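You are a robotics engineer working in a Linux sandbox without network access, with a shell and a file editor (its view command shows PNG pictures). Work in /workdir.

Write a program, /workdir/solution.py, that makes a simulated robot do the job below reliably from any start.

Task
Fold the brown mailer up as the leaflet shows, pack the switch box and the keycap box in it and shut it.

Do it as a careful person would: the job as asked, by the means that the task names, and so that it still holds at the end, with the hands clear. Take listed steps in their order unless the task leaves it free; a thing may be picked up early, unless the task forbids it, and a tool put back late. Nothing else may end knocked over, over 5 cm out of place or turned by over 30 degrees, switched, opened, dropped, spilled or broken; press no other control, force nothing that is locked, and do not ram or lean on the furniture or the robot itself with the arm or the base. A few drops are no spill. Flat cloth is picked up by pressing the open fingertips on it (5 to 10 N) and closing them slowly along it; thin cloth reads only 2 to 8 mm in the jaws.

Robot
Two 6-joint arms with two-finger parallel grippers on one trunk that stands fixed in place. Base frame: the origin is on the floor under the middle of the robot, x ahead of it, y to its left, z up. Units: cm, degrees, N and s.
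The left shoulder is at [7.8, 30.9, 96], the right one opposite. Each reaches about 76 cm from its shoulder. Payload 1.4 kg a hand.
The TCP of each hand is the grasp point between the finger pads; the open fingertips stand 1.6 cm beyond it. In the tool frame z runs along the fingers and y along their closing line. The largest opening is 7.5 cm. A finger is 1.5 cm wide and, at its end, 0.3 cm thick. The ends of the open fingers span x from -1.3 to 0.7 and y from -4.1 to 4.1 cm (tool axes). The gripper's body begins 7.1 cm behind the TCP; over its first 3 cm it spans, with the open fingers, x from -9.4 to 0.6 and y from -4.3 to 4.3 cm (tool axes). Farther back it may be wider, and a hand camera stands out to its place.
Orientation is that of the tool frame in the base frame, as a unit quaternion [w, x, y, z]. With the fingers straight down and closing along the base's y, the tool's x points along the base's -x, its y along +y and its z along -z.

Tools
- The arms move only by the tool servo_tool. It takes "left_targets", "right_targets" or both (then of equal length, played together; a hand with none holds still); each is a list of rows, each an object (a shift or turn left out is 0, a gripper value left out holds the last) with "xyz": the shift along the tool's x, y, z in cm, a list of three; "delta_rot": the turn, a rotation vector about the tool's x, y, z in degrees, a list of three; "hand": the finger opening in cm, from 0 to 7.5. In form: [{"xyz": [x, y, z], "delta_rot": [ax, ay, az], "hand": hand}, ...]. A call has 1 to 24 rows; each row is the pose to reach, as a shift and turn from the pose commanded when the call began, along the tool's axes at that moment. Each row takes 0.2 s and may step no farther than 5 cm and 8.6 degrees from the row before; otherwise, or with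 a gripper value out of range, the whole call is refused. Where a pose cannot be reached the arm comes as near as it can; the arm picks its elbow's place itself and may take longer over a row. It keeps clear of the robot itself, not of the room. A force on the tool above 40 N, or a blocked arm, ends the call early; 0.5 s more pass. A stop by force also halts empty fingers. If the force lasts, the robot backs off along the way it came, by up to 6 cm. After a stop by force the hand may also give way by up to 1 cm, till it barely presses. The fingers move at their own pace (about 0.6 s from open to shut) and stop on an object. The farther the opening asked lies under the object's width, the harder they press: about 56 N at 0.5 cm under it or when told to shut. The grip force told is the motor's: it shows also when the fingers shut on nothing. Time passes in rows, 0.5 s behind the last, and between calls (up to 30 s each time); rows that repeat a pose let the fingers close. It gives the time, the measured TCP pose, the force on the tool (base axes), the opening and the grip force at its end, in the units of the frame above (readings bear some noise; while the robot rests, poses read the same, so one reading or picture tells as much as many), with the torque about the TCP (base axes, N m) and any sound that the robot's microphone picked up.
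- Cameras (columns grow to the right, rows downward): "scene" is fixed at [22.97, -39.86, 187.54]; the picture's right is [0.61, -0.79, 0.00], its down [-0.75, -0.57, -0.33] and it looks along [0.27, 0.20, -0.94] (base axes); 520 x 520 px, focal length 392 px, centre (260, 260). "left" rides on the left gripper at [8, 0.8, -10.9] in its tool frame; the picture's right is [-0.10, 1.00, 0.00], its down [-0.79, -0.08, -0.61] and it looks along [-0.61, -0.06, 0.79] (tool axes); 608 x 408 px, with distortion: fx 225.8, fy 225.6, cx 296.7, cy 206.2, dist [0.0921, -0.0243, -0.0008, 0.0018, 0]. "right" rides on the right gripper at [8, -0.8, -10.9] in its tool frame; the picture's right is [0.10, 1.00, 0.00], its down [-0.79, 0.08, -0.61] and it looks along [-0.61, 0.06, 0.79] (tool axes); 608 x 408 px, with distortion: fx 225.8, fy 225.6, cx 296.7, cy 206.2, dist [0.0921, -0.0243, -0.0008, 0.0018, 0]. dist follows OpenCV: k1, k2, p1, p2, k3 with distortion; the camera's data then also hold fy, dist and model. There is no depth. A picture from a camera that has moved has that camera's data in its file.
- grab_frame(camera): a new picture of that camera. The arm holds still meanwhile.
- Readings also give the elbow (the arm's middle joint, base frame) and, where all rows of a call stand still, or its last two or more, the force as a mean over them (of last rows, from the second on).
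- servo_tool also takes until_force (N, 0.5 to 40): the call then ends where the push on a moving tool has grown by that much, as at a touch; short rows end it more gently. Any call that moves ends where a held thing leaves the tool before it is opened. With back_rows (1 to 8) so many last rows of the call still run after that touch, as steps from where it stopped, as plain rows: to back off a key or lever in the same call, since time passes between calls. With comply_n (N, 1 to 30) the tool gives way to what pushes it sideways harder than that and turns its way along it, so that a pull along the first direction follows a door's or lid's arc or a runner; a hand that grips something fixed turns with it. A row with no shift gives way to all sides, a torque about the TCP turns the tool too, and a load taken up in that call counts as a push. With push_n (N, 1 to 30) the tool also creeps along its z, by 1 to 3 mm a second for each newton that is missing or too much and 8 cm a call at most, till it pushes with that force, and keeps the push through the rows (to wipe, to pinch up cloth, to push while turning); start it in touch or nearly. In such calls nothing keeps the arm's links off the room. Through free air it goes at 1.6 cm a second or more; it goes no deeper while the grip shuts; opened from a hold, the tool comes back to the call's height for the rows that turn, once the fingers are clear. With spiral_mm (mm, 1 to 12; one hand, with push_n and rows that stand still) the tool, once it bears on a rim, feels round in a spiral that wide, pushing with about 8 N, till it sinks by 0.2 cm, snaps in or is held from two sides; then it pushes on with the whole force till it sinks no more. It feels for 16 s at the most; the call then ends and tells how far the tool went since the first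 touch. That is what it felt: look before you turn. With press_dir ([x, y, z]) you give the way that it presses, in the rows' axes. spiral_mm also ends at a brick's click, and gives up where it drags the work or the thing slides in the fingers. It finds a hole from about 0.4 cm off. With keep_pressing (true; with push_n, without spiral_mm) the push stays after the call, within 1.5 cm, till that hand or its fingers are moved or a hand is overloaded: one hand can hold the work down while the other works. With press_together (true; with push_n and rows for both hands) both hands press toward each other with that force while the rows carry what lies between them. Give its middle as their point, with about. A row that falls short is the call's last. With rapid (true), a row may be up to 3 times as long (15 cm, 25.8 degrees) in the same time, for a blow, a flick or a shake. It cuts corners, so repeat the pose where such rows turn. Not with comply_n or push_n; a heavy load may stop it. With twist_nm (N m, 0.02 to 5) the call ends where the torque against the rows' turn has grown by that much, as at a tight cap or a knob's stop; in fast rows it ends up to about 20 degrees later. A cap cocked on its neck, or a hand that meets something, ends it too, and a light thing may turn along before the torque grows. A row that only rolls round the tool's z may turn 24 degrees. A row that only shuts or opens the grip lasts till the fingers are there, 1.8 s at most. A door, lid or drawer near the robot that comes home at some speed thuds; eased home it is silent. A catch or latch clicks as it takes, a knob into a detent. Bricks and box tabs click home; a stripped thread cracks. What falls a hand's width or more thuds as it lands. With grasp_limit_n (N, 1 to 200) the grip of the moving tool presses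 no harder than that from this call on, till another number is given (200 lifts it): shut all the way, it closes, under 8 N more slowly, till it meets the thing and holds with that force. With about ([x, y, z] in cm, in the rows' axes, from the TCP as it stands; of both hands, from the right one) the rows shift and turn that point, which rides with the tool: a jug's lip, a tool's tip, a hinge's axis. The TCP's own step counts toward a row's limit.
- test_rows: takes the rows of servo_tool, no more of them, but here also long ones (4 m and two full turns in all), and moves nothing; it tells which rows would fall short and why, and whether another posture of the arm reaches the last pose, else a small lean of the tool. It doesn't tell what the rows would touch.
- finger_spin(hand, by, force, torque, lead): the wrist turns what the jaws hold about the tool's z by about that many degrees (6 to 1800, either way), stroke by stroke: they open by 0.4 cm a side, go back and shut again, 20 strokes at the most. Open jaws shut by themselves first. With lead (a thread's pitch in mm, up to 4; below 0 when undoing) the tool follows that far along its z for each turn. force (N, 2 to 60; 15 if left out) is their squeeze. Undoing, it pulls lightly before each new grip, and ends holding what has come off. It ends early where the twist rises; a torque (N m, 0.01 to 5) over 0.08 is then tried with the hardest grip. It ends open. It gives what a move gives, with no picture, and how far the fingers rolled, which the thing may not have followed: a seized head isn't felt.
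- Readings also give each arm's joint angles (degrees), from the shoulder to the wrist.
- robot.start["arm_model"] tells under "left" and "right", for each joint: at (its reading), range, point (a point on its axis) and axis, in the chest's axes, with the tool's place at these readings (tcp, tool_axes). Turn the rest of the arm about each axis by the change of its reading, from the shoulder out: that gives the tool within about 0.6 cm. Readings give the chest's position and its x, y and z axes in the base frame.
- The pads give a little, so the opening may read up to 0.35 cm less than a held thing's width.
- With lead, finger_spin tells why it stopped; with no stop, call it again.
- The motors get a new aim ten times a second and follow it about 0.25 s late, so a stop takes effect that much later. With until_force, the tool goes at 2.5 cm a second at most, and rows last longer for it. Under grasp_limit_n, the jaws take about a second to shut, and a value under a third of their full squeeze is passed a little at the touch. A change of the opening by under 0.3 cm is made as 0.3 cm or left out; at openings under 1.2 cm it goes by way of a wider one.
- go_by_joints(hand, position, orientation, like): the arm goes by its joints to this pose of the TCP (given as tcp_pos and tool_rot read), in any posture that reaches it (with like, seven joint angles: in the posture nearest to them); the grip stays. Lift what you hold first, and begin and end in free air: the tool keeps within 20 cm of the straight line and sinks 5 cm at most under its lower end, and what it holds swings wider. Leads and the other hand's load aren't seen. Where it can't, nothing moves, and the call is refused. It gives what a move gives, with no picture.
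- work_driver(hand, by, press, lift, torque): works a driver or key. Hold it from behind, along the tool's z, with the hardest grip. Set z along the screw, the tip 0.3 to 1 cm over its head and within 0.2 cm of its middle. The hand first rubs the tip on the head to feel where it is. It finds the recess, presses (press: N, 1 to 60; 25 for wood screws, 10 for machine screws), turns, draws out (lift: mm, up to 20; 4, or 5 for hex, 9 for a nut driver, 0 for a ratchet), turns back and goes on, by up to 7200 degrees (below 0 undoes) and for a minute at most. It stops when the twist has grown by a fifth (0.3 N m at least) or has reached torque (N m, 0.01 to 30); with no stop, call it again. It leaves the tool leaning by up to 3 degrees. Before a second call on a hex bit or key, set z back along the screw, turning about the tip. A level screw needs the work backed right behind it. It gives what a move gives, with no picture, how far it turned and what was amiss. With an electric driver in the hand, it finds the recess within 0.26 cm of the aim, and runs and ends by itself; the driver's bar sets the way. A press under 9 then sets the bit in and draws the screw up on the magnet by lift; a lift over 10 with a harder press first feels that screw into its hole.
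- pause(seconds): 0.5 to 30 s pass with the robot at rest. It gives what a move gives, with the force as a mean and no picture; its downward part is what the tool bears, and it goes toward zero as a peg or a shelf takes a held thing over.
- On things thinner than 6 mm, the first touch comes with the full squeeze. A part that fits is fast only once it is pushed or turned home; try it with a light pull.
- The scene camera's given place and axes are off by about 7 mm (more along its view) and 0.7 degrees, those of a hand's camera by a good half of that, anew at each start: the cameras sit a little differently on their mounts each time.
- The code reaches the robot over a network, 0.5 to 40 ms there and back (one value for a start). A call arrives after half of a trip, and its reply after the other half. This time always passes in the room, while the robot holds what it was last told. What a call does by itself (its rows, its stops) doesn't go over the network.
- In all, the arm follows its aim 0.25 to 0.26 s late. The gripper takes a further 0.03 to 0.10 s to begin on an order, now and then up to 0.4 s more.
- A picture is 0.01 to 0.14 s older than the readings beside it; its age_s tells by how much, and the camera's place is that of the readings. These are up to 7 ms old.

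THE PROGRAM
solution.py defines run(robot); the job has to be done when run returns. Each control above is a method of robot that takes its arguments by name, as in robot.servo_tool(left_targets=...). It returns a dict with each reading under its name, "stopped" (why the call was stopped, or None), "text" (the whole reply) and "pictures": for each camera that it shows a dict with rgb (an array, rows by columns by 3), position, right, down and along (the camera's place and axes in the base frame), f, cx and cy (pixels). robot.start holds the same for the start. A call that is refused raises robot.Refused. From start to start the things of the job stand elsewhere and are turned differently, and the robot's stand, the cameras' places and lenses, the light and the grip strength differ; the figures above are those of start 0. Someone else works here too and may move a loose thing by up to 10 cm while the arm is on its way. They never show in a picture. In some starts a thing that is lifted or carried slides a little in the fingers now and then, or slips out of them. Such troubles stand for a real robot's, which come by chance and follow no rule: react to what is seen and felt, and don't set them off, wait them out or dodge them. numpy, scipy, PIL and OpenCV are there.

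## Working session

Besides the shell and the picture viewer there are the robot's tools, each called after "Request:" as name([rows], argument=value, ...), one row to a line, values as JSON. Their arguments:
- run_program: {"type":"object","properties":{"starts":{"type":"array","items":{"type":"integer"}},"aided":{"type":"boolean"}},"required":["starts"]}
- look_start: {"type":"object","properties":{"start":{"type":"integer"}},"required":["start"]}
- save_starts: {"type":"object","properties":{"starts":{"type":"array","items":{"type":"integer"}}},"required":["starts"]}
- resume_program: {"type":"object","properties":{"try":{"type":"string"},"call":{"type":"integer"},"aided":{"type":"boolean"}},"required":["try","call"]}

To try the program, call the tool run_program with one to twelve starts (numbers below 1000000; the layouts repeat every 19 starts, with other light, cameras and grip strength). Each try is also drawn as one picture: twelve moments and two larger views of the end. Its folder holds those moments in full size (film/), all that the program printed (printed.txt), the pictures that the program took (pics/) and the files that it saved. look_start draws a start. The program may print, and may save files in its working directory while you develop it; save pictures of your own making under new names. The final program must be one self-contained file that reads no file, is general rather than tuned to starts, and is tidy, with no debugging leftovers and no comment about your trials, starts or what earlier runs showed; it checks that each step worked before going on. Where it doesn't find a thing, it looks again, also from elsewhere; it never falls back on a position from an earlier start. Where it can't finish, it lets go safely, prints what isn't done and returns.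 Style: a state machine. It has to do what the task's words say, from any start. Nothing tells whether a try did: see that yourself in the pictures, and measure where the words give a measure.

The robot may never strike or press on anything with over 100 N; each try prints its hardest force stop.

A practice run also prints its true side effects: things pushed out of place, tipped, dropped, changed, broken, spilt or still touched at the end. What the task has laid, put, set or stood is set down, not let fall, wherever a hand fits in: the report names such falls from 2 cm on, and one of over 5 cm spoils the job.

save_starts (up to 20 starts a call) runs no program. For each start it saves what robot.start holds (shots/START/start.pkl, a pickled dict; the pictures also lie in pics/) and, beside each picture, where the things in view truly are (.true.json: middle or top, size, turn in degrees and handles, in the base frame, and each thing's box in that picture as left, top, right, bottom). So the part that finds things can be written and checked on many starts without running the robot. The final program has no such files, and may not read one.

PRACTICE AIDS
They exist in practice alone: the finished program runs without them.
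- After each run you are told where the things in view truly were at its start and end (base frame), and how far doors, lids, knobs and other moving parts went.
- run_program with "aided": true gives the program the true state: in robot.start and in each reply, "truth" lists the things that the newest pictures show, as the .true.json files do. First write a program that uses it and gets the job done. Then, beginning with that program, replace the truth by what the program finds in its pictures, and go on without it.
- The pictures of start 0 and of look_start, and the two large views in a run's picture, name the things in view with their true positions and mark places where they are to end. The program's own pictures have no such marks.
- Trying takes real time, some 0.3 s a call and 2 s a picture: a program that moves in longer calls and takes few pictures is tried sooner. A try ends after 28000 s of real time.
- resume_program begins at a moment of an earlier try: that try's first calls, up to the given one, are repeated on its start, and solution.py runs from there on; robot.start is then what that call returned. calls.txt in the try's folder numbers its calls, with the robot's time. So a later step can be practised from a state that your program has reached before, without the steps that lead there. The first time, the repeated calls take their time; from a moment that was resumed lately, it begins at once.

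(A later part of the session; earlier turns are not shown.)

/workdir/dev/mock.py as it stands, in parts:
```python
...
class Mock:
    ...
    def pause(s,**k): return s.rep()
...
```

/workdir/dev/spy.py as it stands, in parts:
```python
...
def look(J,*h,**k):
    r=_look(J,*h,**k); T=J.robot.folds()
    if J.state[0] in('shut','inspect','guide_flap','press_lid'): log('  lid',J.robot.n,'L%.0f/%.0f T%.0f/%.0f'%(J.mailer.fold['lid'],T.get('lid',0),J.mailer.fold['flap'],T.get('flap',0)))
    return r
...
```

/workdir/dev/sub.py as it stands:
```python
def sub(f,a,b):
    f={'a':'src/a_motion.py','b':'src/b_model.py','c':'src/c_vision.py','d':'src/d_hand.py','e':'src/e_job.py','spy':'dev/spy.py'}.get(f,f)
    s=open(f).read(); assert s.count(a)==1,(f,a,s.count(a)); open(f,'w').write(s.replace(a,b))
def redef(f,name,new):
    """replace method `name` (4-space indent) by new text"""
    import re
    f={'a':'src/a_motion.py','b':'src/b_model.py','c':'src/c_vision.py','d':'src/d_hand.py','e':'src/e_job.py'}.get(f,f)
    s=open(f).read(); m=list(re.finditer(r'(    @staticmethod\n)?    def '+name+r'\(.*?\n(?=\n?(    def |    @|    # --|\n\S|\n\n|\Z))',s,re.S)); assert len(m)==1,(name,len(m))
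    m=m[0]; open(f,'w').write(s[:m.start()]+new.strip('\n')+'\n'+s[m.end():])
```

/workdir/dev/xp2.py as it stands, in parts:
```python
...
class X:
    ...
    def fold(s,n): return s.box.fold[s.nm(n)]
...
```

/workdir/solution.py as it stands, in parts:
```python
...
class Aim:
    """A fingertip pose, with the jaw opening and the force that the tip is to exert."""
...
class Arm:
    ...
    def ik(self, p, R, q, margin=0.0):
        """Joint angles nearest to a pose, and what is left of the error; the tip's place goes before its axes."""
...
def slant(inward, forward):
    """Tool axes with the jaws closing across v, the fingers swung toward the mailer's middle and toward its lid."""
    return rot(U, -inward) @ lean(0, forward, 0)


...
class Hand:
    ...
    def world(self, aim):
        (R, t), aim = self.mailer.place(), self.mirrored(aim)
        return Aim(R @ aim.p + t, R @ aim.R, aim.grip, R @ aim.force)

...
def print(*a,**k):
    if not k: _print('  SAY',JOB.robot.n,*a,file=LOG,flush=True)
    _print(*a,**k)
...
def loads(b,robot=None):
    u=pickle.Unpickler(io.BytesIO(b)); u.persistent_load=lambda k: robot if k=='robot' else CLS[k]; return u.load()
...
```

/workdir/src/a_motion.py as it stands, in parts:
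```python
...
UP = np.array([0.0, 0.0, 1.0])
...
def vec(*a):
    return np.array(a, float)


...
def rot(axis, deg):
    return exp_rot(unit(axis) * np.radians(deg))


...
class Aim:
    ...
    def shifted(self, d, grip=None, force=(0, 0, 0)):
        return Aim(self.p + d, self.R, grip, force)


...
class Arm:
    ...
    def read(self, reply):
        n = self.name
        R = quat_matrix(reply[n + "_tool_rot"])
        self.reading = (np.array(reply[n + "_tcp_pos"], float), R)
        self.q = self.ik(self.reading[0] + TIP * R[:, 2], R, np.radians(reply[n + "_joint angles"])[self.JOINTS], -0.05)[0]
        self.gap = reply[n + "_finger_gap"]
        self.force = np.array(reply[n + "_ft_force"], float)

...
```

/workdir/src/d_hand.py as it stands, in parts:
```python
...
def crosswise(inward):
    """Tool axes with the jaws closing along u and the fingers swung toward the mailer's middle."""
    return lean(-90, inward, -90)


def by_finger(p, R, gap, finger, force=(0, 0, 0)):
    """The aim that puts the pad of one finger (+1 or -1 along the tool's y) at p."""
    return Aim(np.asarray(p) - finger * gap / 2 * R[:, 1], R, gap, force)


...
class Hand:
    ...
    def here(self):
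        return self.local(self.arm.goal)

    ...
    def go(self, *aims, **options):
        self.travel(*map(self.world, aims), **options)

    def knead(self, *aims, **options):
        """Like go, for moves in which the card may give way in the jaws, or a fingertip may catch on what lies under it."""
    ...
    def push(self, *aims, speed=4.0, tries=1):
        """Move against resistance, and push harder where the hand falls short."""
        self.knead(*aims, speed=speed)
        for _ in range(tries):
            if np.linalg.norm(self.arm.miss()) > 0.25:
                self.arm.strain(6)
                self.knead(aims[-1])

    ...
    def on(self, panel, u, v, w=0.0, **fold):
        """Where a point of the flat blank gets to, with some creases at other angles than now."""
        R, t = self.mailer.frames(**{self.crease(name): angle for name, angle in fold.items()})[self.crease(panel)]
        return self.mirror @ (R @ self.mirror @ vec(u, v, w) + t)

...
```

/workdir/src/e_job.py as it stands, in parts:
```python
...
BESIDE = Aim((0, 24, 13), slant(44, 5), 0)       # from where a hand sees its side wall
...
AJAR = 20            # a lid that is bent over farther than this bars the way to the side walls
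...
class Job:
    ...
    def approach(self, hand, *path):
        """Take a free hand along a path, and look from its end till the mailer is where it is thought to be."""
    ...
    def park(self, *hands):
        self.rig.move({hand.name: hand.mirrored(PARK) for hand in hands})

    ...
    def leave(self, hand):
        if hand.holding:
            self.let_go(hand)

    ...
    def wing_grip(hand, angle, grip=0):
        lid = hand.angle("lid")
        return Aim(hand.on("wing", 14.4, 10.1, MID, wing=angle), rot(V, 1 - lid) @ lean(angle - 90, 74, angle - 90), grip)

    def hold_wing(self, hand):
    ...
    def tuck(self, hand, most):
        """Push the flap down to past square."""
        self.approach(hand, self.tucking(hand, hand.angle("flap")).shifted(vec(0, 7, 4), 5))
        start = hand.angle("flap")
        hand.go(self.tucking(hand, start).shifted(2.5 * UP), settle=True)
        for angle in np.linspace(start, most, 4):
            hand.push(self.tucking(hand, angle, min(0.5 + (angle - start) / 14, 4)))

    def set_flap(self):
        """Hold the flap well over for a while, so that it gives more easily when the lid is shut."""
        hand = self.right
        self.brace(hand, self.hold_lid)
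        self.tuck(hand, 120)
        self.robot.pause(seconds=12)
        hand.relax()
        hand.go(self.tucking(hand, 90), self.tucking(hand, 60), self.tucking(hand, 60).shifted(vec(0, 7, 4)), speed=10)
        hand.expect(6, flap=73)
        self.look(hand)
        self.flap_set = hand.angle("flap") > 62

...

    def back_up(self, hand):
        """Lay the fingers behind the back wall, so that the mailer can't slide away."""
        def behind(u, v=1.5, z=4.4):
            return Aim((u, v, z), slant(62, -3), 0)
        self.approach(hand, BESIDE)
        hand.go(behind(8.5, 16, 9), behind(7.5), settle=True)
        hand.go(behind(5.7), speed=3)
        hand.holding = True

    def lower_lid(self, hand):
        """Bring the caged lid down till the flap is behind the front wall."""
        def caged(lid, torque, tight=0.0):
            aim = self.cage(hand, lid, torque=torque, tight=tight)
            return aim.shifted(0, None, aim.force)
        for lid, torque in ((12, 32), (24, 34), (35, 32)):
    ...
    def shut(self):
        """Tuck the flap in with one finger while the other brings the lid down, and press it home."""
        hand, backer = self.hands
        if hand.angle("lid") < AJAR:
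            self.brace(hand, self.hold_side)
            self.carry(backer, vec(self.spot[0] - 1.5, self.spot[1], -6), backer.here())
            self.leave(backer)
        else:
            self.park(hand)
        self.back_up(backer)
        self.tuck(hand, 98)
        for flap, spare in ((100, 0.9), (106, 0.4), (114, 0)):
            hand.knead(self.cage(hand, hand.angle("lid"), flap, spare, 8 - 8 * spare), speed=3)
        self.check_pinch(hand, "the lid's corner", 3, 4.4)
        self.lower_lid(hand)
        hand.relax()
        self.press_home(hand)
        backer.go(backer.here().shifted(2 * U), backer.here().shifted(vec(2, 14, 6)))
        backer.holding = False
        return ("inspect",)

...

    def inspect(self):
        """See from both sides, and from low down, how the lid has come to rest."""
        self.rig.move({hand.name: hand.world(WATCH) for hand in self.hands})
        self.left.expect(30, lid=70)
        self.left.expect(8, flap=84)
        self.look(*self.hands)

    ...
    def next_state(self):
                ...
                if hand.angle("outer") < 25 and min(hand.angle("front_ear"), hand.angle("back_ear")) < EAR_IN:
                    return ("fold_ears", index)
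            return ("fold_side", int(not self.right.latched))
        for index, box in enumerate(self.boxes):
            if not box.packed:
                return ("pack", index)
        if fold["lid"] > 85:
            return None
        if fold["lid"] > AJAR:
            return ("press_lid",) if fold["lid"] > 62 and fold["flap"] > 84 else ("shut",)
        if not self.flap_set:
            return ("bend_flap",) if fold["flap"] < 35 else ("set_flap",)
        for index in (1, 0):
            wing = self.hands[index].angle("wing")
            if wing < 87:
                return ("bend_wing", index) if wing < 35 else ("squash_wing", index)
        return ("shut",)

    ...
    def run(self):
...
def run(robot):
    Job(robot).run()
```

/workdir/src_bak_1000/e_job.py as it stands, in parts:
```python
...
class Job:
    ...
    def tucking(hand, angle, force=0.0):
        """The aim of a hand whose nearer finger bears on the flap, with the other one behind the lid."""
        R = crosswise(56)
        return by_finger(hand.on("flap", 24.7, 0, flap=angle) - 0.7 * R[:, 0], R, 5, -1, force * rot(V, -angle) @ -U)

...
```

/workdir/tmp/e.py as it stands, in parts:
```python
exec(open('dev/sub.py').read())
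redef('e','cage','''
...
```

```bash
cd /workdir && for r in 125_start107 126_start110; do grep -v "^  look" runs/$r/log.txt | cut -c1-130 | head -12; sed -n 4,44p runs/$r/trace.txt | cut -c1-140; done
```

```text
== inspect call 509 t832 M49.8,1.3,3 B=91 T=63 F=90 L=51 o+=90 o-=90 t+=87 t-=87 w+=101 w-=100
  lid 512 L55/51 T59/63
== shut call 512 t833 M49.8,1.3,3 T=63 F=90 i+=92 i-=92 L=51 o+=90 o-=90 w+=101 w-=100
  lid 516 L55/51 T59/63
  lid 523 L53/50 T61/63
== inspect call 546 t880 M50.1,1.3,1 T=60 F=91 fe-=90 i+=92 i-=92 L=52 o+=90 o-=90 w+=101 w-=100
  lid 549 L56/52 T57/60
== shut call 549 t883 M50.1,1.3,1 T=60 F=91 i+=92 i-=92 L=52 o+=90 o-=90 w+=101 w-=100
  lid 553 L56/52 T57/60
  lid 561 L55/52 T58/60
== inspect call 585 t932 M50.4,1.0,-3 T=60 F=91 fe-=90 i+=92 i-=92 L=52 o+=90 o-=90 w+=101 w-=100
  lid 588 L56/52 T57/60
513 park:966   l(-15.8,34.4,21.9) e(-0.0,-0.0,-0.1) g7.35 M49.8,1.3,3
514 approach:958   r(0.0,24.1,13.1) e(0.0,0.1,0.1) g0.00 M49.8,1.3,3
515 approach:959 go_b  M49.8,1.3,3
516 look:934 grab  M49.8,1.3,3
517 back_up:1715   r(7.5,1.5,4.8) e(0.0,-0.0,0.4) g0.00 M49.8,1.3,3
518 back_up:1715   r(7.0,1.4,3.9) e(-0.5,-0.1,-0.5) g0.00 M49.8,1.3,3
519 back_up:1715   r(7.3,1.6,4.2) e(-0.2,0.1,-0.2) g0.00 M49.8,1.3,3
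520 back_up:1716   r(5.9,1.5,5.3) e(0.2,-0.0,0.9) g0.00 M49.8,1.3,3
521 approach:958   l(-4.5,6.7,16.0) e(-0.0,0.1,-0.1) g4.95 M49.8,1.3,3
522 approach:959 go_b  M49.8,1.3,3
523 look:934 grab  M49.8,1.3,3 fe-=90
524 tuck:1680   l(-4.3,-0.4,14.7) e(-0.1,0.0,-0.0) g4.95 M49.8,1.3,3
525 tuck:1682   l(-4.5,-0.4,11.9) e(-0.2,0.0,-0.3) g4.95 M49.8,1.3,3 T=66
526 tuck:1682   l(-4.4,-0.3,11.9) e(-0.2,0.1,-0.3) g4.95 M49.8,1.3,3
527 tuck:1682   l(-3.6,-0.1,11.3) e(0.3,0.3,-0.2) g4.95 M49.8,1.3,3 T=70 L=56
528 tuck:1682   l(-3.5,-0.3,11.5) e(0.3,0.1,0.0) g4.95 M49.8,1.3,3
529 tuck:1682   l(-3.1,-0.4,11.1) e(0.2,0.0,0.2) g4.97 M49.8,1.3,3 L=60
530 tuck:1682   l(-3.0,-0.4,11.1) e(0.3,-0.0,0.2) g4.97 M49.8,1.3,3
531 tuck:1682   l(-2.2,-0.5,10.9) e(0.5,-0.1,0.5) g4.97 M49.8,1.3,2 T=72 L=68
532 tuck:1682   l(-2.2,-0.5,10.9) e(0.5,-0.1,0.5) g4.97 M49.8,1.3,2
533 shut:1747   l(-2.3,-0.4,10.4) e(-0.2,-0.1,-0.1) g4.97 M49.8,1.3,2
534 shut:1747   l(-2.5,-0.5,9.9) e(-0.4,-0.1,-0.3) g4.47 M49.8,1.3,2
535 shut:1747   l(-2.6,-0.4,9.7) e(-0.6,-0.0,-0.3) g3.80 M50.0,1.3,2 T=77 L=70
536 lower_lid:1729   l(-3.0,0.1,8.7) e(-1.5,0.5,-2.1) g3.80 M50.0,1.4,1 L=72
537 lower_lid:1729   l(-2.8,0.2,9.0) e(-1.3,0.6,-1.8) g3.80 M50.0,1.4,1 T=80 L=70
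538 lower_lid:1730   l(-2.9,-0.0,7.8) e(-0.5,0.4,-0.3) g3.80 M50.2,1.3,1 T=86 L=76
539 lower_lid:1730   l(-2.8,-0.2,7.8) e(-0.4,0.2,-0.4) g3.80 M50.3,1.2,2
540 lower_lid:1730   l(-2.7,-0.2,7.8) e(-0.3,0.1,-0.4) g3.80 M50.4,1.2,2
541 press_home:1764   l(-4.4,0.1,7.3) e(-1.0,0.5,-1.3) g4.60 M50.2,1.3,1 T=66 L=84
542 press_home:1764   l(-3.7,-0.1,7.4) e(-0.1,0.3,-0.6) g4.60 M50.2,1.3,1 T=64
543 press_home:1764   l(-2.2,-0.2,7.2) e(1.4,0.2,0.3) g4.60 M50.2,1.3,1 T=61
544 press_home:1765 paus  M50.2,1.3,1
545 press_home:1766   l(-3.4,2.7,13.0) e(0.2,0.1,0.1) g4.60 M50.2,1.3,1 L=52
546 shut:1752   r(8.1,15.3,10.7) e(0.1,-0.2,0.3) g0.00 M50.1,1.3,1
547 inspect:1779   l(-7.1,17.0,15.9) e(-0.1,-0.0,-0.1) g7.50 r(-7.0,17.1,15.9) e(0.0,0.1,-0.1) g7.50 M50.1,1.3,1
548 look:934 grab  M50.1,1.3,1
549 look:934 grab  M50.1,1.3,1
550 park:966   l(-16.8,34.0,21.8) e(-0.0,-0.0,-0.2) g7.50 M50.1,1.3,1
551 approach:958   r(0.0,24.1,13.1) e(0.0,0.1,0.1) g0.00 M50.1,1.3,1
552 approach:959 go_b  M50.1,1.3,1
553 look:934 grab  M50.1,1.3,1
== inspect call 510 t853 M47.0,2.1,1 B=91 T=60 F=91 fe+=90 fe-=90 i+=92 L=52 o+=90 t+=88 t-=86 w+=100 w-=100
  lid 513 L55/52 T57/60
== shut call 513 t856 M47.0,2.1,1 T=60 F=91 i+=92 i-=93 L=52 o+=90 o-=90 w+=100 w-=100
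  lid 517 L56/52 T55/60
  lid 525 L54/52 T57/60
== inspect call 548 t904 M47.6,2.0,-2 T=61 F=91 fe-=90 i+=92 i-=93 L=52 o+=90 o-=90 w+=100 w-=100
  lid 551 L56/52 T58/61
== shut call 551 t907 M47.6,2.0,-2 T=61 F=91 i+=92 i-=93 L=52 o+=90 o-=90 w+=100 w-=100
  lid 555 L56/52 T57/61
  lid 563 L54/52 T58/61
== inspect call 585 t954 M48.0,1.8,-4 T=61 F=91 fe-=90 i+=92 i-=93 L=52 o+=90 o-=90 w+=100 w-=100
  lid 588 L56/52 T57/61
514 park:966   l(-14.3,33.7,21.9) e(-0.2,0.1,-0.1) g7.49 M47.0,2.1,1
515 approach:958   r(-0.1,24.0,13.0) e(-0.1,0.0,0.0) g0.00 M47.0,2.1,1
516 approach:959 go_b  M47.0,2.1,1
517 look:934 grab  M47.0,2.1,1
518 back_up:1715   r(6.6,1.6,1.8) e(-0.9,0.1,-2.6) g0.00 M47.0,2.1,1
519 back_up:1715   r(7.2,1.7,3.6) e(-0.3,0.2,-0.8) g0.00 M47.0,2.1,1
520 back_up:1715   r(7.7,1.3,4.6) e(0.2,-0.2,0.2) g0.00 M47.0,2.1,1
521 back_up:1715   r(7.6,1.6,4.8) e(0.1,0.1,0.4) g0.00 M47.0,2.1,1
522 back_up:1716   r(6.1,1.4,5.0) e(0.4,-0.1,0.6) g0.00 M47.0,2.1,1
523 approach:958   l(-4.6,6.7,16.1) e(-0.0,0.1,-0.1) g4.97 M47.0,2.1,1
524 approach:959 go_b  M47.0,2.1,1
525 look:934 grab  M47.0,2.1,1
526 tuck:1680   l(-4.4,-0.3,14.8) e(0.0,0.1,-0.1) g4.97 M47.0,2.1,1
527 tuck:1682   l(-4.4,-0.3,12.1) e(0.0,0.1,-0.2) g4.97 M47.0,2.1,1 T=67
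528 tuck:1682   l(-4.5,-0.3,12.0) e(-0.1,0.1,-0.3) g4.97 M47.0,2.1,1
529 tuck:1682   l(-4.1,-0.3,11.3) e(-0.0,0.1,-0.2) g4.97 M47.0,2.1,1 T=71 L=55
530 tuck:1682   l(-3.9,-0.4,11.5) e(0.1,-0.0,-0.0) g4.97 M47.0,2.1,1
531 tuck:1682   l(-3.2,-0.3,10.8) e(0.3,0.1,-0.0) g4.97 M47.1,2.1,1 T=77 L=61
532 tuck:1682   l(-3.2,-0.3,10.8) e(0.3,0.1,0.0) g4.97 M47.1,2.1,1
533 tuck:1682   l(-2.5,-0.4,10.5) e(0.2,0.0,0.2) g5.00 M47.2,2.0,1 T=90
534 tuck:1682   l(-2.5,-0.4,10.5) e(0.2,0.0,0.2) g5.00 M47.2,2.0,1
535 shut:1747   l(-2.3,-0.4,10.5) e(-0.1,-0.0,-0.0) g4.97 M47.2,2.0,1
536 shut:1747   l(-2.4,-0.5,10.2) e(-0.2,-0.1,0.0) g4.50 M47.3,2.0,1 T=92
537 shut:1747   l(-2.4,-0.4,10.0) e(-0.3,-0.0,0.1) g3.82 M47.4,2.0,1 T=98
538 lower_lid:1729   l(-2.8,-0.0,9.1) e(-1.3,0.4,-1.7) g3.82 M47.5,2.2,0 T=86 L=66
539 lower_lid:1729   l(-2.7,0.0,9.2) e(-1.2,0.4,-1.6) g3.82 M47.5,2.2,0
540 lower_lid:1730   l(-3.0,-0.0,7.8) e(-0.5,0.4,-0.4) g3.82 M47.7,2.1,-1 L=75
541 lower_lid:1730   l(-2.9,-0.2,7.7) e(-0.5,0.2,-0.4) g3.82 M47.8,2.0,-1
542 lower_lid:1730   l(-2.8,-0.3,7.7) e(-0.3,0.1,-0.4) g3.82 M47.9,1.8,-1
543 press_home:1764   l(-4.4,0.0,7.5) e(-1.0,0.4,-1.1) g4.64 M47.7,2.0,-2 T=68 L=83
544 press_home:1764   l(-3.7,-0.3,7.7) e(-0.1,0.1,-0.4) g4.64 M47.7,2.0,-2 T=65
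545 press_home:1764   l(-2.3,-0.5,7.4) e(1.3,-0.1,0.5) g4.64 M47.7,2.0,-2 T=61
546 press_home:1765 paus  M47.7,2.0,-2
547 press_home:1766   l(-3.6,2.6,13.0) e(0.0,0.0,0.2) g4.64 M47.7,2.0,-2 L=52
548 shut:1752   r(7.4,15.4,10.3) e(-0.4,0.1,-0.1) g0.00 M47.6,2.0,-2
549 inspect:1779   l(-7.0,17.0,16.1) e(-0.0,0.0,0.1) g7.49 r(-7.0,17.0,16.0) e(-0.0,0.0,0.0) g7.49 M47.6,2.0,-2
550 look:934 grab  M47.6,2.0,-2
551 look:934 grab  M47.6,2.0,-2
552 park:966   l(-16.1,33.0,22.0) e(-0.0,0.0,0.0) g7.49 M47.6,2.0,-2
553 approach:958   r(-0.0,24.1,12.9) e(-0.0,0.1,-0.1) g0.00 M47.6,2.0,-2
554 approach:959 go_b  M47.6,2.0,-2
```

```bash
cd /workdir && cat > tmp/ed.py <<'E'
exec(open('dev/sub.py').read())
sub('e','''        lid = hand.angle("lid")
        R = rot(V, -lid / 2) @ crosswise(56)
        return by_finger(hand.on("flap", 24.7, 0, flap=angle) - 0.7 * R[:, 0], R, 5, -1, force * rot(V, -lid - angle) @ -U)''',
'''        R = crosswise(56)
        return by_finger(hand.on("flap", 24.7, 0, flap=angle) - 0.7 * R[:, 0], R, 5, -1, force * rot(V, -angle) @ -U)''')
sub('e','''    def set_flap(self):''','''    def tuck_by_edge(self, hand):
        """Fold in the flap of a lid that is ajar. A push on its face would bring the lid down too soon; one on its edge doesn't."""
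        def edge(angle, force=0.0):
            R = rot(V, np.interp(angle, (60, 100), (-10, -18))) @ crosswise(56)
            return by_finger(hand.on("flap", 26.05, 0, flap=angle) - 0.7 * R[:, 0] - UP, R, 7.2, -1, force * U)
        self.approach(hand, edge(hand.angle("flap")).shifted(vec(-1, 7, 7), 7.2))
        start = hand.angle("flap")
        hand.go(edge(start).shifted(vec(-1.2, 0, 3)), edge(start).shifted(-1.2 * U), settle=True)
        for angle in np.linspace(start, 110, 5):
            hand.push(edge(angle, 1 + (angle - start) / 30))

    def set_flap(self):''')
sub('e','''            self.leave(backer)
        else:
            self.park(hand)
        self.back_up(backer)
        self.tuck(hand, 98)
        for flap, spare in ((100, 0.9), (106, 0.4), (114, 0)):
''','''            self.leave(backer)
            self.back_up(backer)
            self.tuck(hand, 98)
            closing = (100, 0.9), (106, 0.4), (114, 0)
        else:
            self.park(hand)
            self.back_up(backer)
            self.tuck_by_edge(hand)
            closing = (114, 1.5), (114, 0.6), (114, 0)
        for flap, spare in closing:
''')
sub('e','8 - 8 * spare)','max(8 - 8 * spare, 0))')
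E
python3 tmp/ed.py && cat > dev/xi.py <<'E'

def XP(J):
    J.state=("inspect",); J.tries={("shut",):3}
    J.run()
E
dev/mk 0 "" runs/116_start107/st509.st,runs/110_start110/st510.st dev/xi.py
```

```text
(no output)
```

Request:
resume_program(try="116_start107", call=509, aided=true)

```text
start 107: the program ran to its end; ended at 883 s after 41 calls; force stops 0; side effects: none; picture: runs/127_start107/film.png
truly, at the start (base frame, cm): brown mailer middle [48.3, 6.9, 74.1], turned -112.0 degrees; switch box middle [53.3, 37.1, 74.8], turned -90.0 degrees; brown mailer inside top [48.7, 6.8, 74.3], turned -112.0 degrees; keycap box middle [52.7, -15.3, 74.8], turned 132.0 degrees; folded teal t-shirt middle [56.4, -42.6, 76.9], turned -89.0 degrees; folded black t-shirt middle [58.1, -42.1, 74.9], turned -91.0 degrees; screen spray middle [44.0, 55.6, 79.5], turned -90.0 degrees; air blower middle [43.5, 62.3, 79.8], turned -90.0 degrees; red lens brush middle [43.0, 68.8, 78.8], turned -90.0 degrees; putty pot middle [52.5, 58.3, 76.9], turned -90.0 degrees; swab tube middle [52.0, 70.6, 78.5], turned -90.0 degrees; brown mailer right inner wall middle [41.5, -9.9, 74.1], turned to -0.0 degrees (shut 90.0, open 0.0)
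truly, at the end (base frame, cm): brown mailer middle [49.6, 1.6, 74.1], turned -86.0 degrees; switch box middle [49.2, 2.3, 75.1], turned 96.0 degrees; brown mailer inside top [50.0, 1.7, 74.3], turned -86.0 degrees; keycap box middle [49.3, 1.8, 76.8], turned -86.0 degrees; screen spray middle [44.0, 55.6, 79.5], turned -90.0 degrees; folded teal t-shirt middle [56.4, -42.6, 76.9], turned -89.0 degrees; folded black t-shirt middle [58.1, -42.1, 74.9], turned -91.0 degrees; brown mailer left lid wing middle [49.3, 8.9, 82.3], turned to 100.5 degrees (shut 90.0, open 0.0); brown mailer left wall top middle [49.0, 10.1, 80.0], turned to 86.8 degrees (shut 90.0, open 0.0); air blower middle [43.5, 62.3, 79.8], turned -90.0 degrees; brown mailer left outer wall middle [49.0, 10.5, 77.1], turned to 89.5 degrees (shut 90.0, open 0.0); brown mailer left inner wall middle [49.0, 9.7, 77.2], turned to 92.4 degrees (shut 90.0, open 0.0); brown mailer right lid wing middle [50.3, -5.7, 82.3], turned to 100.3 degrees (shut 90.0, open 0.0); brown mailer right wall top middle [50.2, -6.9, 80.0], turned to 86.7 degrees (shut 90.0, open 0.0); putty pot middle [52.5, 58.3, 76.9], turned -90.0 degrees; brown mailer tuck flap middle [45.8, 1.4, 86.4], turned to 71.9 degrees (shut 90.0, open 0.0)
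truly, parts that move: brown mailer right inner wall turns from 90 (shut) to 0 (open) degrees: -0 at the start, -0 to 92.6 on the way, 92.6 at the end; brown mailer tuck flap turns from 90 (shut) to 0 (open) degrees: 62.8 at the start, 62.8 to 116.3 on the way, 71.9 at the end; brown mailer left lid wing turns from 90 (shut) to 0 (open) degrees: 100.7 at the start, 100.5 to 100.7 on the way, 100.5 at the end; brown mailer lid turns from 90 (shut) to 0 (open) degrees: 50.6 at the start, 28.6 to 57.5 on the way, 41.3 at the end; brown mailer left wall top turns from 90 (shut) to 0 (open) degrees: 87 at the start, 86.8 to 87 on the way, 86.8 at the end; brown mailer front wall turns from 90 (shut) to 0 (open) degrees: 90.5 at the start, 90.4 to 90.5 on the way, 90.4 at the end; brown mailer left outer wall turns from 90 (shut) to 0 (open) degrees: 89.5 at the start, 89.5 to 89.5 on the way, 89.5 at the end; brown mailer right lid wing turns from 90 (shut) to 0 (open) degrees: 100.4 at the start, 100.3 to 100.4 on the way, 100.3 at the end
shut: the jaws read 4.78 cm at the lid's corner
Not done: the mailer isn't shut
```

```bash
cd /workdir && r=$(ls -d runs/127_*); grep -v "^  look" $r/log.txt | cut -c1-130 | head -12; sed -n 8,48p $r/trace.txt | cut -c1-120
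```

```text
== inspect call 509 t832 M49.8,1.3,3 B=91 T=63 F=90 L=51 o+=90 o-=90 t+=87 t-=87 w+=101 w-=100
  lid 512 L55/51 T59/63
== shut call 512 t833 M49.8,1.3,3 T=63 F=90 i+=92 i-=92 L=51 o+=90 o-=90 w+=101 w-=100
  lid 516 L55/51 T58/63
  lid 521 L52/51 T62/63
  SAY 538 shut: the jaws read 4.78 cm at the lid's corner
== recover call 538 t866 M48.6,2.0,7 t3 T=116 F=90 fe-=90 i+=92 i-=93 L=29 o+=90 o-=90 w+=101 w-=100
== shut call 549 t882 M49.6,1.6,4 T=72 i+=92 o+=90 w+=100 w-=100
  SAY 550 Not done: the mailer isn't shut
END 550 M49.6,1.6,4 T=72 i+=92 o+=90 w+=100 w-=100 swi 49.2,2.3,75.1 key 49.3,1.8,76.8
517 back_up:1725   r(7.3,1.4,4.5) e(-0.2,-0.1,0.1) g0.00 M49.8,1.3,3
518 back_up:1726   r(6.3,1.5,6.2) e(0.6,-0.0,1.8) g0.00 M49.8,1.3,3
519 approach:958   l(-5.3,6.5,17.0) e(-0.1,-0.1,-0.1) g7.35 M49.8,1.3,3
520 approach:959 go_b  M49.8,1.3,3
521 look:934 grab  M49.8,1.3,3 fe-=90
522 tuck_by_edge:1690   l(-5.0,-0.8,10.7) e(0.1,-0.4,0.2) g7.35 M49.8,1.3,3 L=53
523 tuck_by_edge:1690   l(-5.0,-0.6,10.5) e(0.1,-0.2,0.0) g7.38 M49.8,1.3,3
524 tuck_by_edge:1690   l(-5.2,-0.4,10.4) e(-0.2,-0.0,-0.1) g7.38 M49.8,1.3,3 L=58
525 tuck_by_edge:1690   l(-5.2,-0.3,10.5) e(-0.1,0.1,-0.1) g7.38 M49.8,1.3,3
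526 tuck_by_edge:1692   l(-3.3,-0.3,10.7) e(0.6,0.1,0.2) g7.35 M49.9,1.3,3 L=49
527 tuck_by_edge:1692   l(-3.5,-0.3,10.7) e(0.4,0.1,0.2) g7.35 M49.9,1.3,3
528 tuck_by_edge:1692   l(-3.0,-0.3,9.9) e(0.4,0.1,0.2) g7.35 M49.9,1.3,3 T=65
529 tuck_by_edge:1692   l(-2.8,-0.4,10.0) e(0.6,0.0,0.3) g7.10 M49.8,1.2,2 T=70 L=47
530 tuck_by_edge:1692   l(-2.3,-0.5,9.8) e(0.5,-0.1,0.8) g7.08 M50.1,1.0,3 T=72
531 tuck_by_edge:1692   l(-2.4,-0.5,9.7) e(0.5,-0.1,0.6) g7.10 M50.1,1.0,3
532 tuck_by_edge:1692   l(-1.6,-0.6,9.1) e(0.4,-0.2,0.6) g7.10 M50.2,1.0,3 T=81
533 tuck_by_edge:1692   l(-1.7,-0.7,9.0) e(0.3,-0.3,0.5) g7.10 M50.2,1.0,3
534 tuck_by_edge:1692   l(-0.9,-0.7,8.9) e(0.2,-0.3,0.8) g7.10 M50.2,0.9,3 t3 T=88 L=49
535 tuck_by_edge:1692   l(-0.8,-0.7,8.8) e(0.3,-0.3,0.8) g7.10 M50.2,0.9,3 t3
536 shut:1761   l(-0.8,0.3,9.9) e(0.7,0.7,-0.9) g5.15 M49.0,2.1,7 T=112 L=34
537 shut:1761   l(-0.4,0.4,10.3) e(1.4,0.8,-0.2) g4.78 M48.6,2.0,7 t1 T=116 L=29
538 shut:1761   l(-0.1,0.3,10.4) e(1.9,0.7,0.2) g4.78 M48.6,2.0,7 t3
539 let_go:973   l(-3.9,8.1,15.6) e(0.0,0.2,0.2) g7.08 M49.7,2.1,7 T=72 L=40
540 withdraw:1816   l(-4.0,8.0,20.2) e(-0.0,0.1,0.2) g7.08 M49.7,2.1,7
541 let_go:973   r(6.9,10.8,10.4) e(0.3,0.1,1.3) g0.00 M49.6,1.6,4
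542 withdraw:1816   r(6.4,10.6,20.0) e(-0.1,-0.1,0.9) g0.00 M49.6,1.6,4
543 park:966   l(-15.3,34.4,21.9) e(-0.0,0.0,-0.1) g7.47 r(-17.8,35.7,22.1) e(0.1,0.1,0.1) g7.50 M49.6,1.6,4
544 overlook:982   l(-15.9,16.4,28.9) e(0.0,0.1,-0.1) g7.47 r(-17.2,17.5,29.0) e(0.1,-0.1,0.0) g7.50 M49.6,1.6,4
545 recover:1830 go_b  M49.6,1.6,4
546 recover:1830 go_b  M49.6,1.6,4
547 look:934 grab  M49.6,1.6,4
548 look:934 grab  M49.6,1.6,4
549 park:966   l(-14.6,34.3,21.9) e(0.1,-0.2,-0.1) g7.47 r(-18.6,35.3,21.8) e(-0.0,-0.1,-0.2) g7.50 M49.6,1.6,4
550 park:966   l(-14.7,34.4,21.8) e(0.0,-0.1,-0.2) g7.47 r(-18.6,35.3,21.8) e(-0.0,-0.1,-0.2) g7.50 M49.6,1.6,4
```

```bash
cd /workdir && cat > tmp/q.py <<'E'
import os,sys
src=open('/workdir/solution.py').read(); b=open('/workdir/runs/116_start107/st509.st','rb').read(); os.chdir('/workdir/tmp'); G={'__name__':'sol'}; exec(src,G); globals().update({k:v for k,v in G.items() if k[0]!='_'})
J,n,T=loads(b,object.__new__(type('Spy',(Spy,),{'__getattr__':lambda s,k:(_ for _ in ()).throw(AttributeError(k))})))
h=J.right; a=h.arm
print(np.degrees(a.limits).T)
for pose in ((44.5,0,-6),(47,2,1),(49.8,1.3,3),(46,0,0),(44.5,3,-6)):
  J.mailer.pose=vec(*pose)
  for R,nm in ((slant(62,-3),'62,-3'),(slant(55,5),'55,5'),(slant(55,10),'55,10')):
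    q=a.q.copy(); o=''
    for u,v,z in ((0,24,13),(8.5,16,9),(7.5,1.5,4.4),(5.7,1.5,4.4)):
        w=h.world(Aim((u,v,z),R)); q,e=a.ik(w.p,w.R,q,np.radians(5))
        if v<2: o+=f' {np.degrees(q).round()} e{e:.1f}'
    print(pose,nm,o)
E
python3 tmp/q.py
```

```text
Traceback (most recent call last):
  File "/workdir/tmp/q.py", line 5, in <module>
    print(np.degrees(a.limits).T)
    ~~~~~^^^^^^^^^^^^^^^^^^^^^^^^
  File "<string>", line 1917, in print
NameError: name 'JOB' is not defined. Did you mean: 'Job'?
```

```bash
cd /workdir && sed -i 's/^h=J.right/import builtins; print=builtins.print\nh=J.right/' tmp/q.py && python3 tmp/q.py
```

```text
[[-148.  -88.    2.  -88.    2. -118.]
 [ 173.  118.  175.   88.  178.  118.]]
(44.5, 0, -6) 62,-3  [13. 66. 70. 17. 32. 33.] e0.0 [14. 62. 78. 12. 32. 34.] e0.0
(44.5, 0, -6) 55,5  [15. 58. 83.  7. 43. 38.] e0.0 [16. 55. 89.  2. 43. 39.] e0.0
(44.5, 0, -6) 55,10  [15. 54. 91. -4. 47. 43.] e0.0 [16. 52. 97. -8. 47. 44.] e0.0
(47, 2, 1) 62,-3  [16. 89. 22. 49. 30. 25.] e0.0 [16. 78. 44. 37. 30. 25.] e0.0
(47, 2, 1) 55,5  [17. 71. 54. 26. 40. 32.] e0.0 [17. 66. 65. 21. 41. 32.] e0.0
(47, 2, 1) 55,10  [17. 65. 67. 13. 43. 37.] e0.0 [18. 61. 75.  8. 44. 37.] e0.0
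(49.8, 1.3, 3) 62,-3  [14. 89. 22. 40. 31. 30.] e0.8 [15. 89. 22. 46. 30. 25.] e0.4
(49.8, 1.3, 3) 55,5  [16. 86. 22. 45. 39. 28.] e0.1 [16. 77. 41. 37. 39. 28.] e0.0
(49.8, 1.3, 3) 55,10  [16. 75. 46. 27. 42. 33.] e0.0 [16. 69. 58. 21. 42. 33.] e0.0
(46, 0, 0) 62,-3  [14. 79. 42. 41. 30. 23.] e0.0 [14. 72. 56. 33. 30. 24.] e0.0
(46, 0, 0) 55,5  [15. 66. 64. 22. 40. 31.] e0.0 [16. 62. 73. 17. 40. 31.] e0.0
(46, 0, 0) 55,10  [15. 61. 75. 10. 43. 36.] e0.0 [16. 58. 83.  5. 43. 36.] e0.0
(44.5, 3, -6) 62,-3  [16. 67. 69. 13. 33. 38.] e0.0 [17. 63. 77.  7. 34. 39.] e0.0
(44.5, 3, -6) 55,5  [18. 59. 80.  5. 45. 42.] e0.0 [19. 56. 87.  0. 45. 43.] e0.0
(44.5, 3, -6) 55,10  [19. 56. 88. -5. 49. 46.] e0.0 [20. 53. 94. -9. 49. 47.] e0.0
```

```bash
cd /workdir && cat > tmp/ed.py <<'E'
exec(open('dev/sub.py').read())
sub('e','''        R = crosswise(56)
        return by_finger(hand.on("flap", 24.7, 0, flap=angle) - 0.7 * R[:, 0], R, 5, -1, force * rot(V, -angle) @ -U)''',
'''        lid = hand.angle("lid")
        R = rot(V, -lid / 2) @ crosswise(56)
        return by_finger(hand.on("flap", 24.7 + lid / 80, 0, flap=angle) - 0.7 * R[:, 0], R, 5 + lid / 60, -1, force * rot(V, -lid - angle) @ -U)''')
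s=open('src/e_job.py').read()
a=s.index("    def tuck_by_edge(self"); b=s.index("    def set_flap(self):")
open('src/e_job.py','w').write(s[:a]+s[b:])
sub('e','''            self.back_up(backer)
            self.tuck(hand, 98)
            closing = (100, 0.9), (106, 0.4), (114, 0)
        else:
            self.park(hand)
            self.back_up(backer)
            self.tuck_by_edge(hand)
            closing = (114, 1.5), (114, 0.6), (114, 0)
        for flap, spare in closing:
''','''        self.back_up(backer)
        self.tuck(hand, 98)
        for flap, spare in ((100, 0.9), (106, 0.4), (114, 0)):
''')
sub('e','max(8 - 8 * spare, 0))','8 - 8 * spare)')
redef('e','back_up','''    def back_up(self, hand):
        """Lay the fingers behind the back wall, so that the mailer can't slide away."""
        def behind(u, v=1.5, z=4.4):
            return Aim((u, v, z), slant(62, -3) if hand.angle("lid") < AJAR else slant(55, 9), 0)
        self.approach(hand, BESIDE)
        hand.go(behind(8.5, 16, 9), behind(7.5), settle=True)
        hand.go(behind(5.7), speed=3)
        hand.holding = True

    @staticmethod
    def back_off(hand):
        hand.go(hand.here().shifted(2 * U), hand.here().shifted(vec(2, 14, 6)))
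        hand.holding = False
''')
sub('e','''        backer.go(backer.here().shifted(2 * U), backer.here().shifted(vec(2, 14, 6)))
        backer.holding = False
        return''','''        self.back_off(backer)
        return''')
sub('e','''    def inspect(self):''','''    def raise_lid(self):
        """Bend back a lid that is too far down for its flap to get past the front wall, by a push on the flap's edge."""
        hand, backer = self.hands
        R = rot(V, -14) @ crosswise(56)

        def edge(lid, flap, force=0.0):
            return by_finger(hand.on("flap", 26.05, 2.5, lid=lid, flap=flap) - 0.7 * R[:, 0] - UP, R, 7.2, -1, force * U)
        self.back_up(backer)
        self.approach(hand, edge(hand.angle("lid"), hand.angle("flap")).shifted(vec(-1, 6, 7), 7.2))
        start = hand.angle("lid"), hand.angle("flap")
        hand.go(edge(*start).shifted(vec(-1.5, 0, 3.5)), edge(*start).shifted(-1.5 * U))
        hand.knead(*(edge(*angles, 2) for angles in np.linspace(start, (26, 108), 6)), speed=3)
        self.robot.pause(seconds=10)
        hand.knead(edge(38, 70).shifted(-2 * U), edge(38, 70).shifted(vec(-2, 5, 6)), speed=6)
        self.back_off(backer)
        return ("inspect",)

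    def inspect(self):''')
sub('e','''        if fold["lid"] > AJAR:
            return ("press_lid",) if fold["lid"] > 62 and fold["flap"] > 84 else ("shut",)''','''        if fold["lid"] > 62 and fold["flap"] > 84:
            return ("press_lid",)
        if fold["lid"] > AJAR:
            return ("raise_lid",) if fold["lid"] > 49 else ("shut",)''')
sub('spy',"'guide_flap'","'raise_lid'")
E
python3 tmp/ed.py && cat > dev/xi.py <<'E'

def XP(J):
    J.state=("inspect",); J.tries={("shut",):3,("raise_lid",):2}
    J.run()
E
dev/mk 0 "" runs/116_start107/st509.st,runs/110_start110/st510.st dev/xi.py
```

```text
(no output)
```

Request:
resume_program(try="116_start107", call=509, aided=true)

```text
start 107: the program ran to its end; ended at 955 s after 79 calls; force stops 0; side effects: none; picture: runs/128_start107/film.png
truly, at the start (base frame, cm): brown mailer middle [48.3, 6.9, 74.1], turned -112.0 degrees; switch box middle [53.3, 37.1, 74.8], turned -90.0 degrees; brown mailer inside top [48.7, 6.8, 74.3], turned -112.0 degrees; keycap box middle [52.7, -15.3, 74.8], turned 132.0 degrees; folded teal t-shirt middle [56.4, -42.6, 76.9], turned -89.0 degrees; folded black t-shirt middle [58.1, -42.1, 74.9], turned -91.0 degrees; screen spray middle [44.0, 55.6, 79.5], turned -90.0 degrees; air blower middle [43.5, 62.3, 79.8], turned -90.0 degrees; red lens brush middle [43.0, 68.8, 78.8], turned -90.0 degrees; putty pot middle [52.5, 58.3, 76.9], turned -90.0 degrees; swab tube middle [52.0, 70.6, 78.5], turned -90.0 degrees; brown mailer right inner wall middle [41.5, -9.9, 74.1], turned to -0.0 degrees (shut 90.0, open 0.0)
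truly, at the end (base frame, cm): brown mailer middle [50.8, 2.3, 74.1], turned -107.0 degrees; switch box middle [50.6, 2.8, 75.1], turned 75.0 degrees; brown mailer inside top [51.2, 2.2, 74.3], turned -107.0 degrees; keycap box middle [50.4, 2.4, 76.8], turned -108.0 degrees; folded teal t-shirt middle [56.4, -42.6, 76.9], turned -89.0 degrees; folded black t-shirt middle [58.1, -42.1, 74.9], turned -91.0 degrees; brown mailer tuck flap middle [46.9, 3.4, 86.6], turned to 63.4 degrees (shut 90.0, open 0.0); brown mailer left lid wing middle [53.1, 9.2, 82.3], turned to 100.5 degrees (shut 90.0, open 0.0); brown mailer left wall top middle [53.2, 10.4, 80.0], turned to 86.9 degrees (shut 90.0, open 0.0); brown mailer right wall top middle [48.3, -5.9, 80.0], turned to 86.7 degrees (shut 90.0, open 0.0); brown mailer right lid wing middle [48.9, -4.8, 82.3], turned to 100.3 degrees (shut 90.0, open 0.0); brown mailer right outer wall middle [48.2, -6.2, 77.1], turned to 89.5 degrees (shut 90.0, open 0.0); brown mailer left outer wall middle [53.3, 10.8, 77.1], turned to 89.5 degrees (shut 90.0, open 0.0); brown mailer left inner wall middle [53.1, 10.1, 77.2], turned to 92.4 degrees (shut 90.0, open 0.0); brown mailer right inner wall middle [48.4, -5.5, 77.2], turned to 92.6 degrees (shut 90.0, open 0.0); brown mailer front wall middle [45.9, 3.7, 77.0], turned to 90.6 degrees (shut 90.0, open 0.0)
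truly, parts that move: brown mailer right inner wall turns from 90 (shut) to 0 (open) degrees: -0 at the start, -0 to 92.6 on the way, 92.6 at the end; brown mailer tuck flap turns from 90 (shut) to 0 (open) degrees: 62.8 at the start, 60 to 82.9 on the way, 63.4 at the end; brown mailer left lid wing turns from 90 (shut) to 0 (open) degrees: 100.7 at the start, 100.5 to 100.7 on the way, 100.5 at the end; brown mailer lid turns from 90 (shut) to 0 (open) degrees: 50.6 at the start, 28.3 to 84.7 on the way, 42.5 at the end; brown mailer left wall top turns from 90 (shut) to 0 (open) degrees: 87 at the start, 86.9 to 87 on the way, 86.9 at the end; brown mailer front wall turns from 90 (shut) to 0 (open) degrees: 90.5 at the start, 90.4 to 90.8 on the way, 90.6 at the end; brown mailer left outer wall turns from 90 (shut) to 0 (open) degrees: 89.5 at the start, 89.5 to 89.5 on the way, 89.5 at the end; brown mailer right lid wing turns from 90 (shut) to 0 (open) degrees: 100.4 at the start, 100.3 to 100.4 on the way, 100.3 at the end
Not done: the mailer isn't shut
```

```bash
cd /workdir && r=$(ls -d runs/128_*); grep -v "^  look" $r/log.txt | cut -c1-130 | head -22; sed -n 8,70p $r/trace.txt | grep -v "look\|appro\|park" | cut -c1-110
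```

```text
== inspect call 509 t832 M49.8,1.3,3 B=91 T=63 F=90 L=51 o+=90 o-=90 t+=87 t-=87 w+=101 w-=100
  lid 512 L55/51 T59/63
== raise_lid call 512 t833 M49.8,1.3,3 T=63 F=90 i+=92 i-=92 L=51 o+=90 o-=90 w+=101 w-=100
  lid 515 L55/51 T59/63
  lid 523 L53/50 T61/63
== inspect call 528 t866 M50.1,1.7,-5 T=64 F=90 fe-=90 i+=92 i-=92 L=43 o+=90 o-=90 w+=101 w-=100
  lid 531 L46/43 T62/64
== shut call 531 t869 M50.1,1.7,-5 B=90 T=64 F=90 i+=92 i-=92 L=43 o+=90 o-=90 w+=101 w-=100
  lid 534 L45/43 T62/64
  lid 542 L45/43 T63/64
== inspect call 564 t910 M50.3,1.9,-9 T=60 F=91 fe-=90 i+=92 i-=92 L=52 o+=90 o-=90 w+=100 w-=100
  lid 567 L55/52 T57/60
== raise_lid call 567 t913 M50.3,1.9,-9 T=60 F=91 i+=92 i-=92 L=52 o+=90 o-=90 w+=100 w-=100
  lid 570 L56/52 T56/60
  lid 575 L55/52 T58/60
== inspect call 580 t943 M50.8,2.3,-17 T=63 F=91 fe-=90 i+=92 i-=93 L=42 o+=90 o-=90 w+=100 w-=100
  lid 583 L45/42 T63/63
== shut call 583 t946 M50.8,2.3,-17 B=90 T=63 F=91 i+=92 i-=93 L=42 o+=90 o-=90 w+=100 w-=100
  SAY 588 Not done: the mailer isn't shut
END 588 M50.8,2.3,-17 T=63 i+=92 o+=90 o-=90 w+=100 w-=100 swi 50.6,2.8,75.1 key 50.4,2.4,76.8
517 back_up:1715   r(7.2,1.6,3.9) e(-0.3,0.1,-0.5) g0.00 M49.8,1.3,3
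518 back_up:1715   r(7.7,1.6,4.6) e(0.2,0.1,0.2) g0.00 M49.8,1.3,3
519 back_up:1715   r(7.2,1.4,4.2) e(-0.3,-0.1,-0.2) g0.00 M49.8,1.3,3
520 back_up:1716   r(5.9,1.6,4.7) e(0.2,0.1,0.3) g0.00 M49.5,1.2,1
524 raise_lid:1789   l(-5.7,1.9,10.7) e(-0.2,-0.2,0.2) g7.35 M49.5,1.2,1 L=55
525 raise_lid:1790   l(1.1,2.3,12.3) e(0.7,0.2,0.4) g7.38 M49.9,1.6,-4 t2 T=81 L=28
526 raise_lid:1791 paus  M50.0,1.6,-5 t2
527 raise_lid:1792   l(-4.3,7.2,18.8) e(0.1,0.1,-0.1) g7.35 M50.1,1.7,-5 T=64 L=43
528 raise_lid:1793   r(8.7,15.6,10.8) e(0.4,0.1,0.4) g0.00 M50.1,1.7,-5
529 inspect:1798   l(-7.1,17.0,16.0) e(-0.1,-0.0,-0.0) g7.35 r(-7.0,17.0,15.9) e(-0.0,0.0,-0.1) g7.50 M50.1,1.
535 back_up:1715   r(7.5,1.4,4.6) e(-0.0,-0.1,0.2) g0.00 M50.1,1.7,-5
536 back_up:1715   r(7.8,1.4,4.7) e(0.3,-0.1,0.3) g0.00 M50.1,1.7,-5
537 back_up:1715   r(7.2,1.6,3.9) e(-0.3,0.1,-0.5) g0.00 M50.1,1.7,-5
538 back_up:1715   r(7.6,1.5,4.3) e(0.1,0.0,-0.1) g0.00 M50.1,1.7,-5
539 back_up:1716   r(5.9,1.5,4.8) e(0.2,-0.0,0.4) g0.00 M49.8,1.8,-6
543 tuck:1680   l(-3.7,-0.5,16.0) e(-0.1,-0.1,0.0) g4.95 M49.8,1.8,-7
544 tuck:1682   l(-3.7,-0.5,13.2) e(-0.1,-0.1,-0.3) g5.75 M49.8,1.8,-7 L=46
545 tuck:1682   l(-3.6,-0.4,13.2) e(-0.1,0.0,-0.3) g5.75 M49.8,1.8,-7
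546 tuck:1682   l(-3.2,-0.2,12.5) e(0.0,0.1,-0.2) g5.75 M49.8,1.8,-7 L=51
547 tuck:1682   l(-2.3,0.0,11.9) e(0.4,0.4,-0.0) g5.75 M49.8,1.8,-7 T=69 L=58
548 tuck:1682   l(-2.3,-0.0,12.0) e(0.4,0.4,0.0) g5.75 M49.8,1.8,-7
549 tuck:1682   l(-1.6,-0.3,11.7) e(0.5,0.1,0.4) g5.78 M49.8,1.8,-7 L=65
550 tuck:1682   l(-1.6,-0.3,11.7) e(0.5,0.1,0.4) g5.78 M49.8,1.8,-7
551 shut:1750   l(-1.8,-0.4,11.4) e(-0.2,0.0,-0.1) g5.17 M49.8,1.8,-7 L=63
552 shut:1750   l(-1.9,-0.4,11.0) e(-0.3,0.0,-0.2) g4.47 M49.8,1.8,-7 L=66
553 shut:1750   l(-1.9,-0.4,10.6) e(-0.4,-0.0,-0.4) g3.80 M50.1,1.8,-8 L=70
554 lower_lid:1734   l(-2.5,0.3,8.9) e(-1.0,0.7,-1.9) g3.77 M50.1,1.8,-8 L=79
555 lower_lid:1734   l(-2.3,0.1,9.1) e(-0.9,0.5,-1.7) g3.77 M50.1,1.8,-8
556 lower_lid:1735   l(-2.5,-0.6,8.5) e(-0.0,-0.2,0.3) g3.80 M50.2,1.9,-9 T=67 L=83
557 lower_lid:1735   l(-2.5,-0.8,8.4) e(-0.1,-0.4,0.2) g3.80 M50.3,1.9,-9 T=64
558 lower_lid:1735   l(-2.5,-0.7,8.3) e(-0.0,-0.3,0.2) g3.80 M50.3,1.9,-9
559 press_home:1766   l(-4.2,0.0,7.4) e(-0.9,0.4,-1.2) g4.60 M50.3,1.9,-9 T=67
560 press_home:1766   l(-3.5,-0.2,7.5) e(-0.0,0.2,-0.5) g4.60 M50.3,1.9,-9 T=64
561 press_home:1766   l(-2.1,-0.3,7.2) e(1.5,0.1,0.3) g4.60 M50.3,1.9,-9 T=60
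562 press_home:1767 paus  M50.3,1.9,-9
563 press_home:1768   l(-3.7,2.7,13.2) e(-0.1,0.0,0.3) g4.60 M50.3,1.9,-9 L=52
564 shut:1755   r(8.4,15.5,10.3) e(0.1,-0.0,-0.1) g0.00 M50.3,1.9,-9
565 inspect:1798   l(-6.9,16.9,16.1) e(0.1,-0.1,0.1) g7.50 r(-6.9,17.1,16.1) e(0.1,0.1,0.1) g7.47 M50.3,1.9,-9
571 back_up:1715   r(7.7,1.5,4.5) e(0.2,-0.0,0.1) g0.00 M50.3,1.9,-9
572 back_up:1716   r(5.9,1.5,4.6) e(0.2,0.0,0.2) g0.00 M50.1,2.0,-10
576 raise_lid:1789   l(-5.7,1.9,10.6) e(0.1,-0.2,0.1) g7.20 M50.1,2.0,-10 L=56
577 raise_lid:1790   l(1.2,2.3,12.3) e(0.7,0.2,0.3) g7.20 M50.6,2.3,-16 t3 T=83 L=29
578 raise_lid:1791 paus  M50.6,2.3,-17 t3
579 raise_lid:1792   l(-4.3,7.3,18.9) e(0.1,0.1,-0.0) g7.20 M50.8,2.3,-17 T=63 L=42
```

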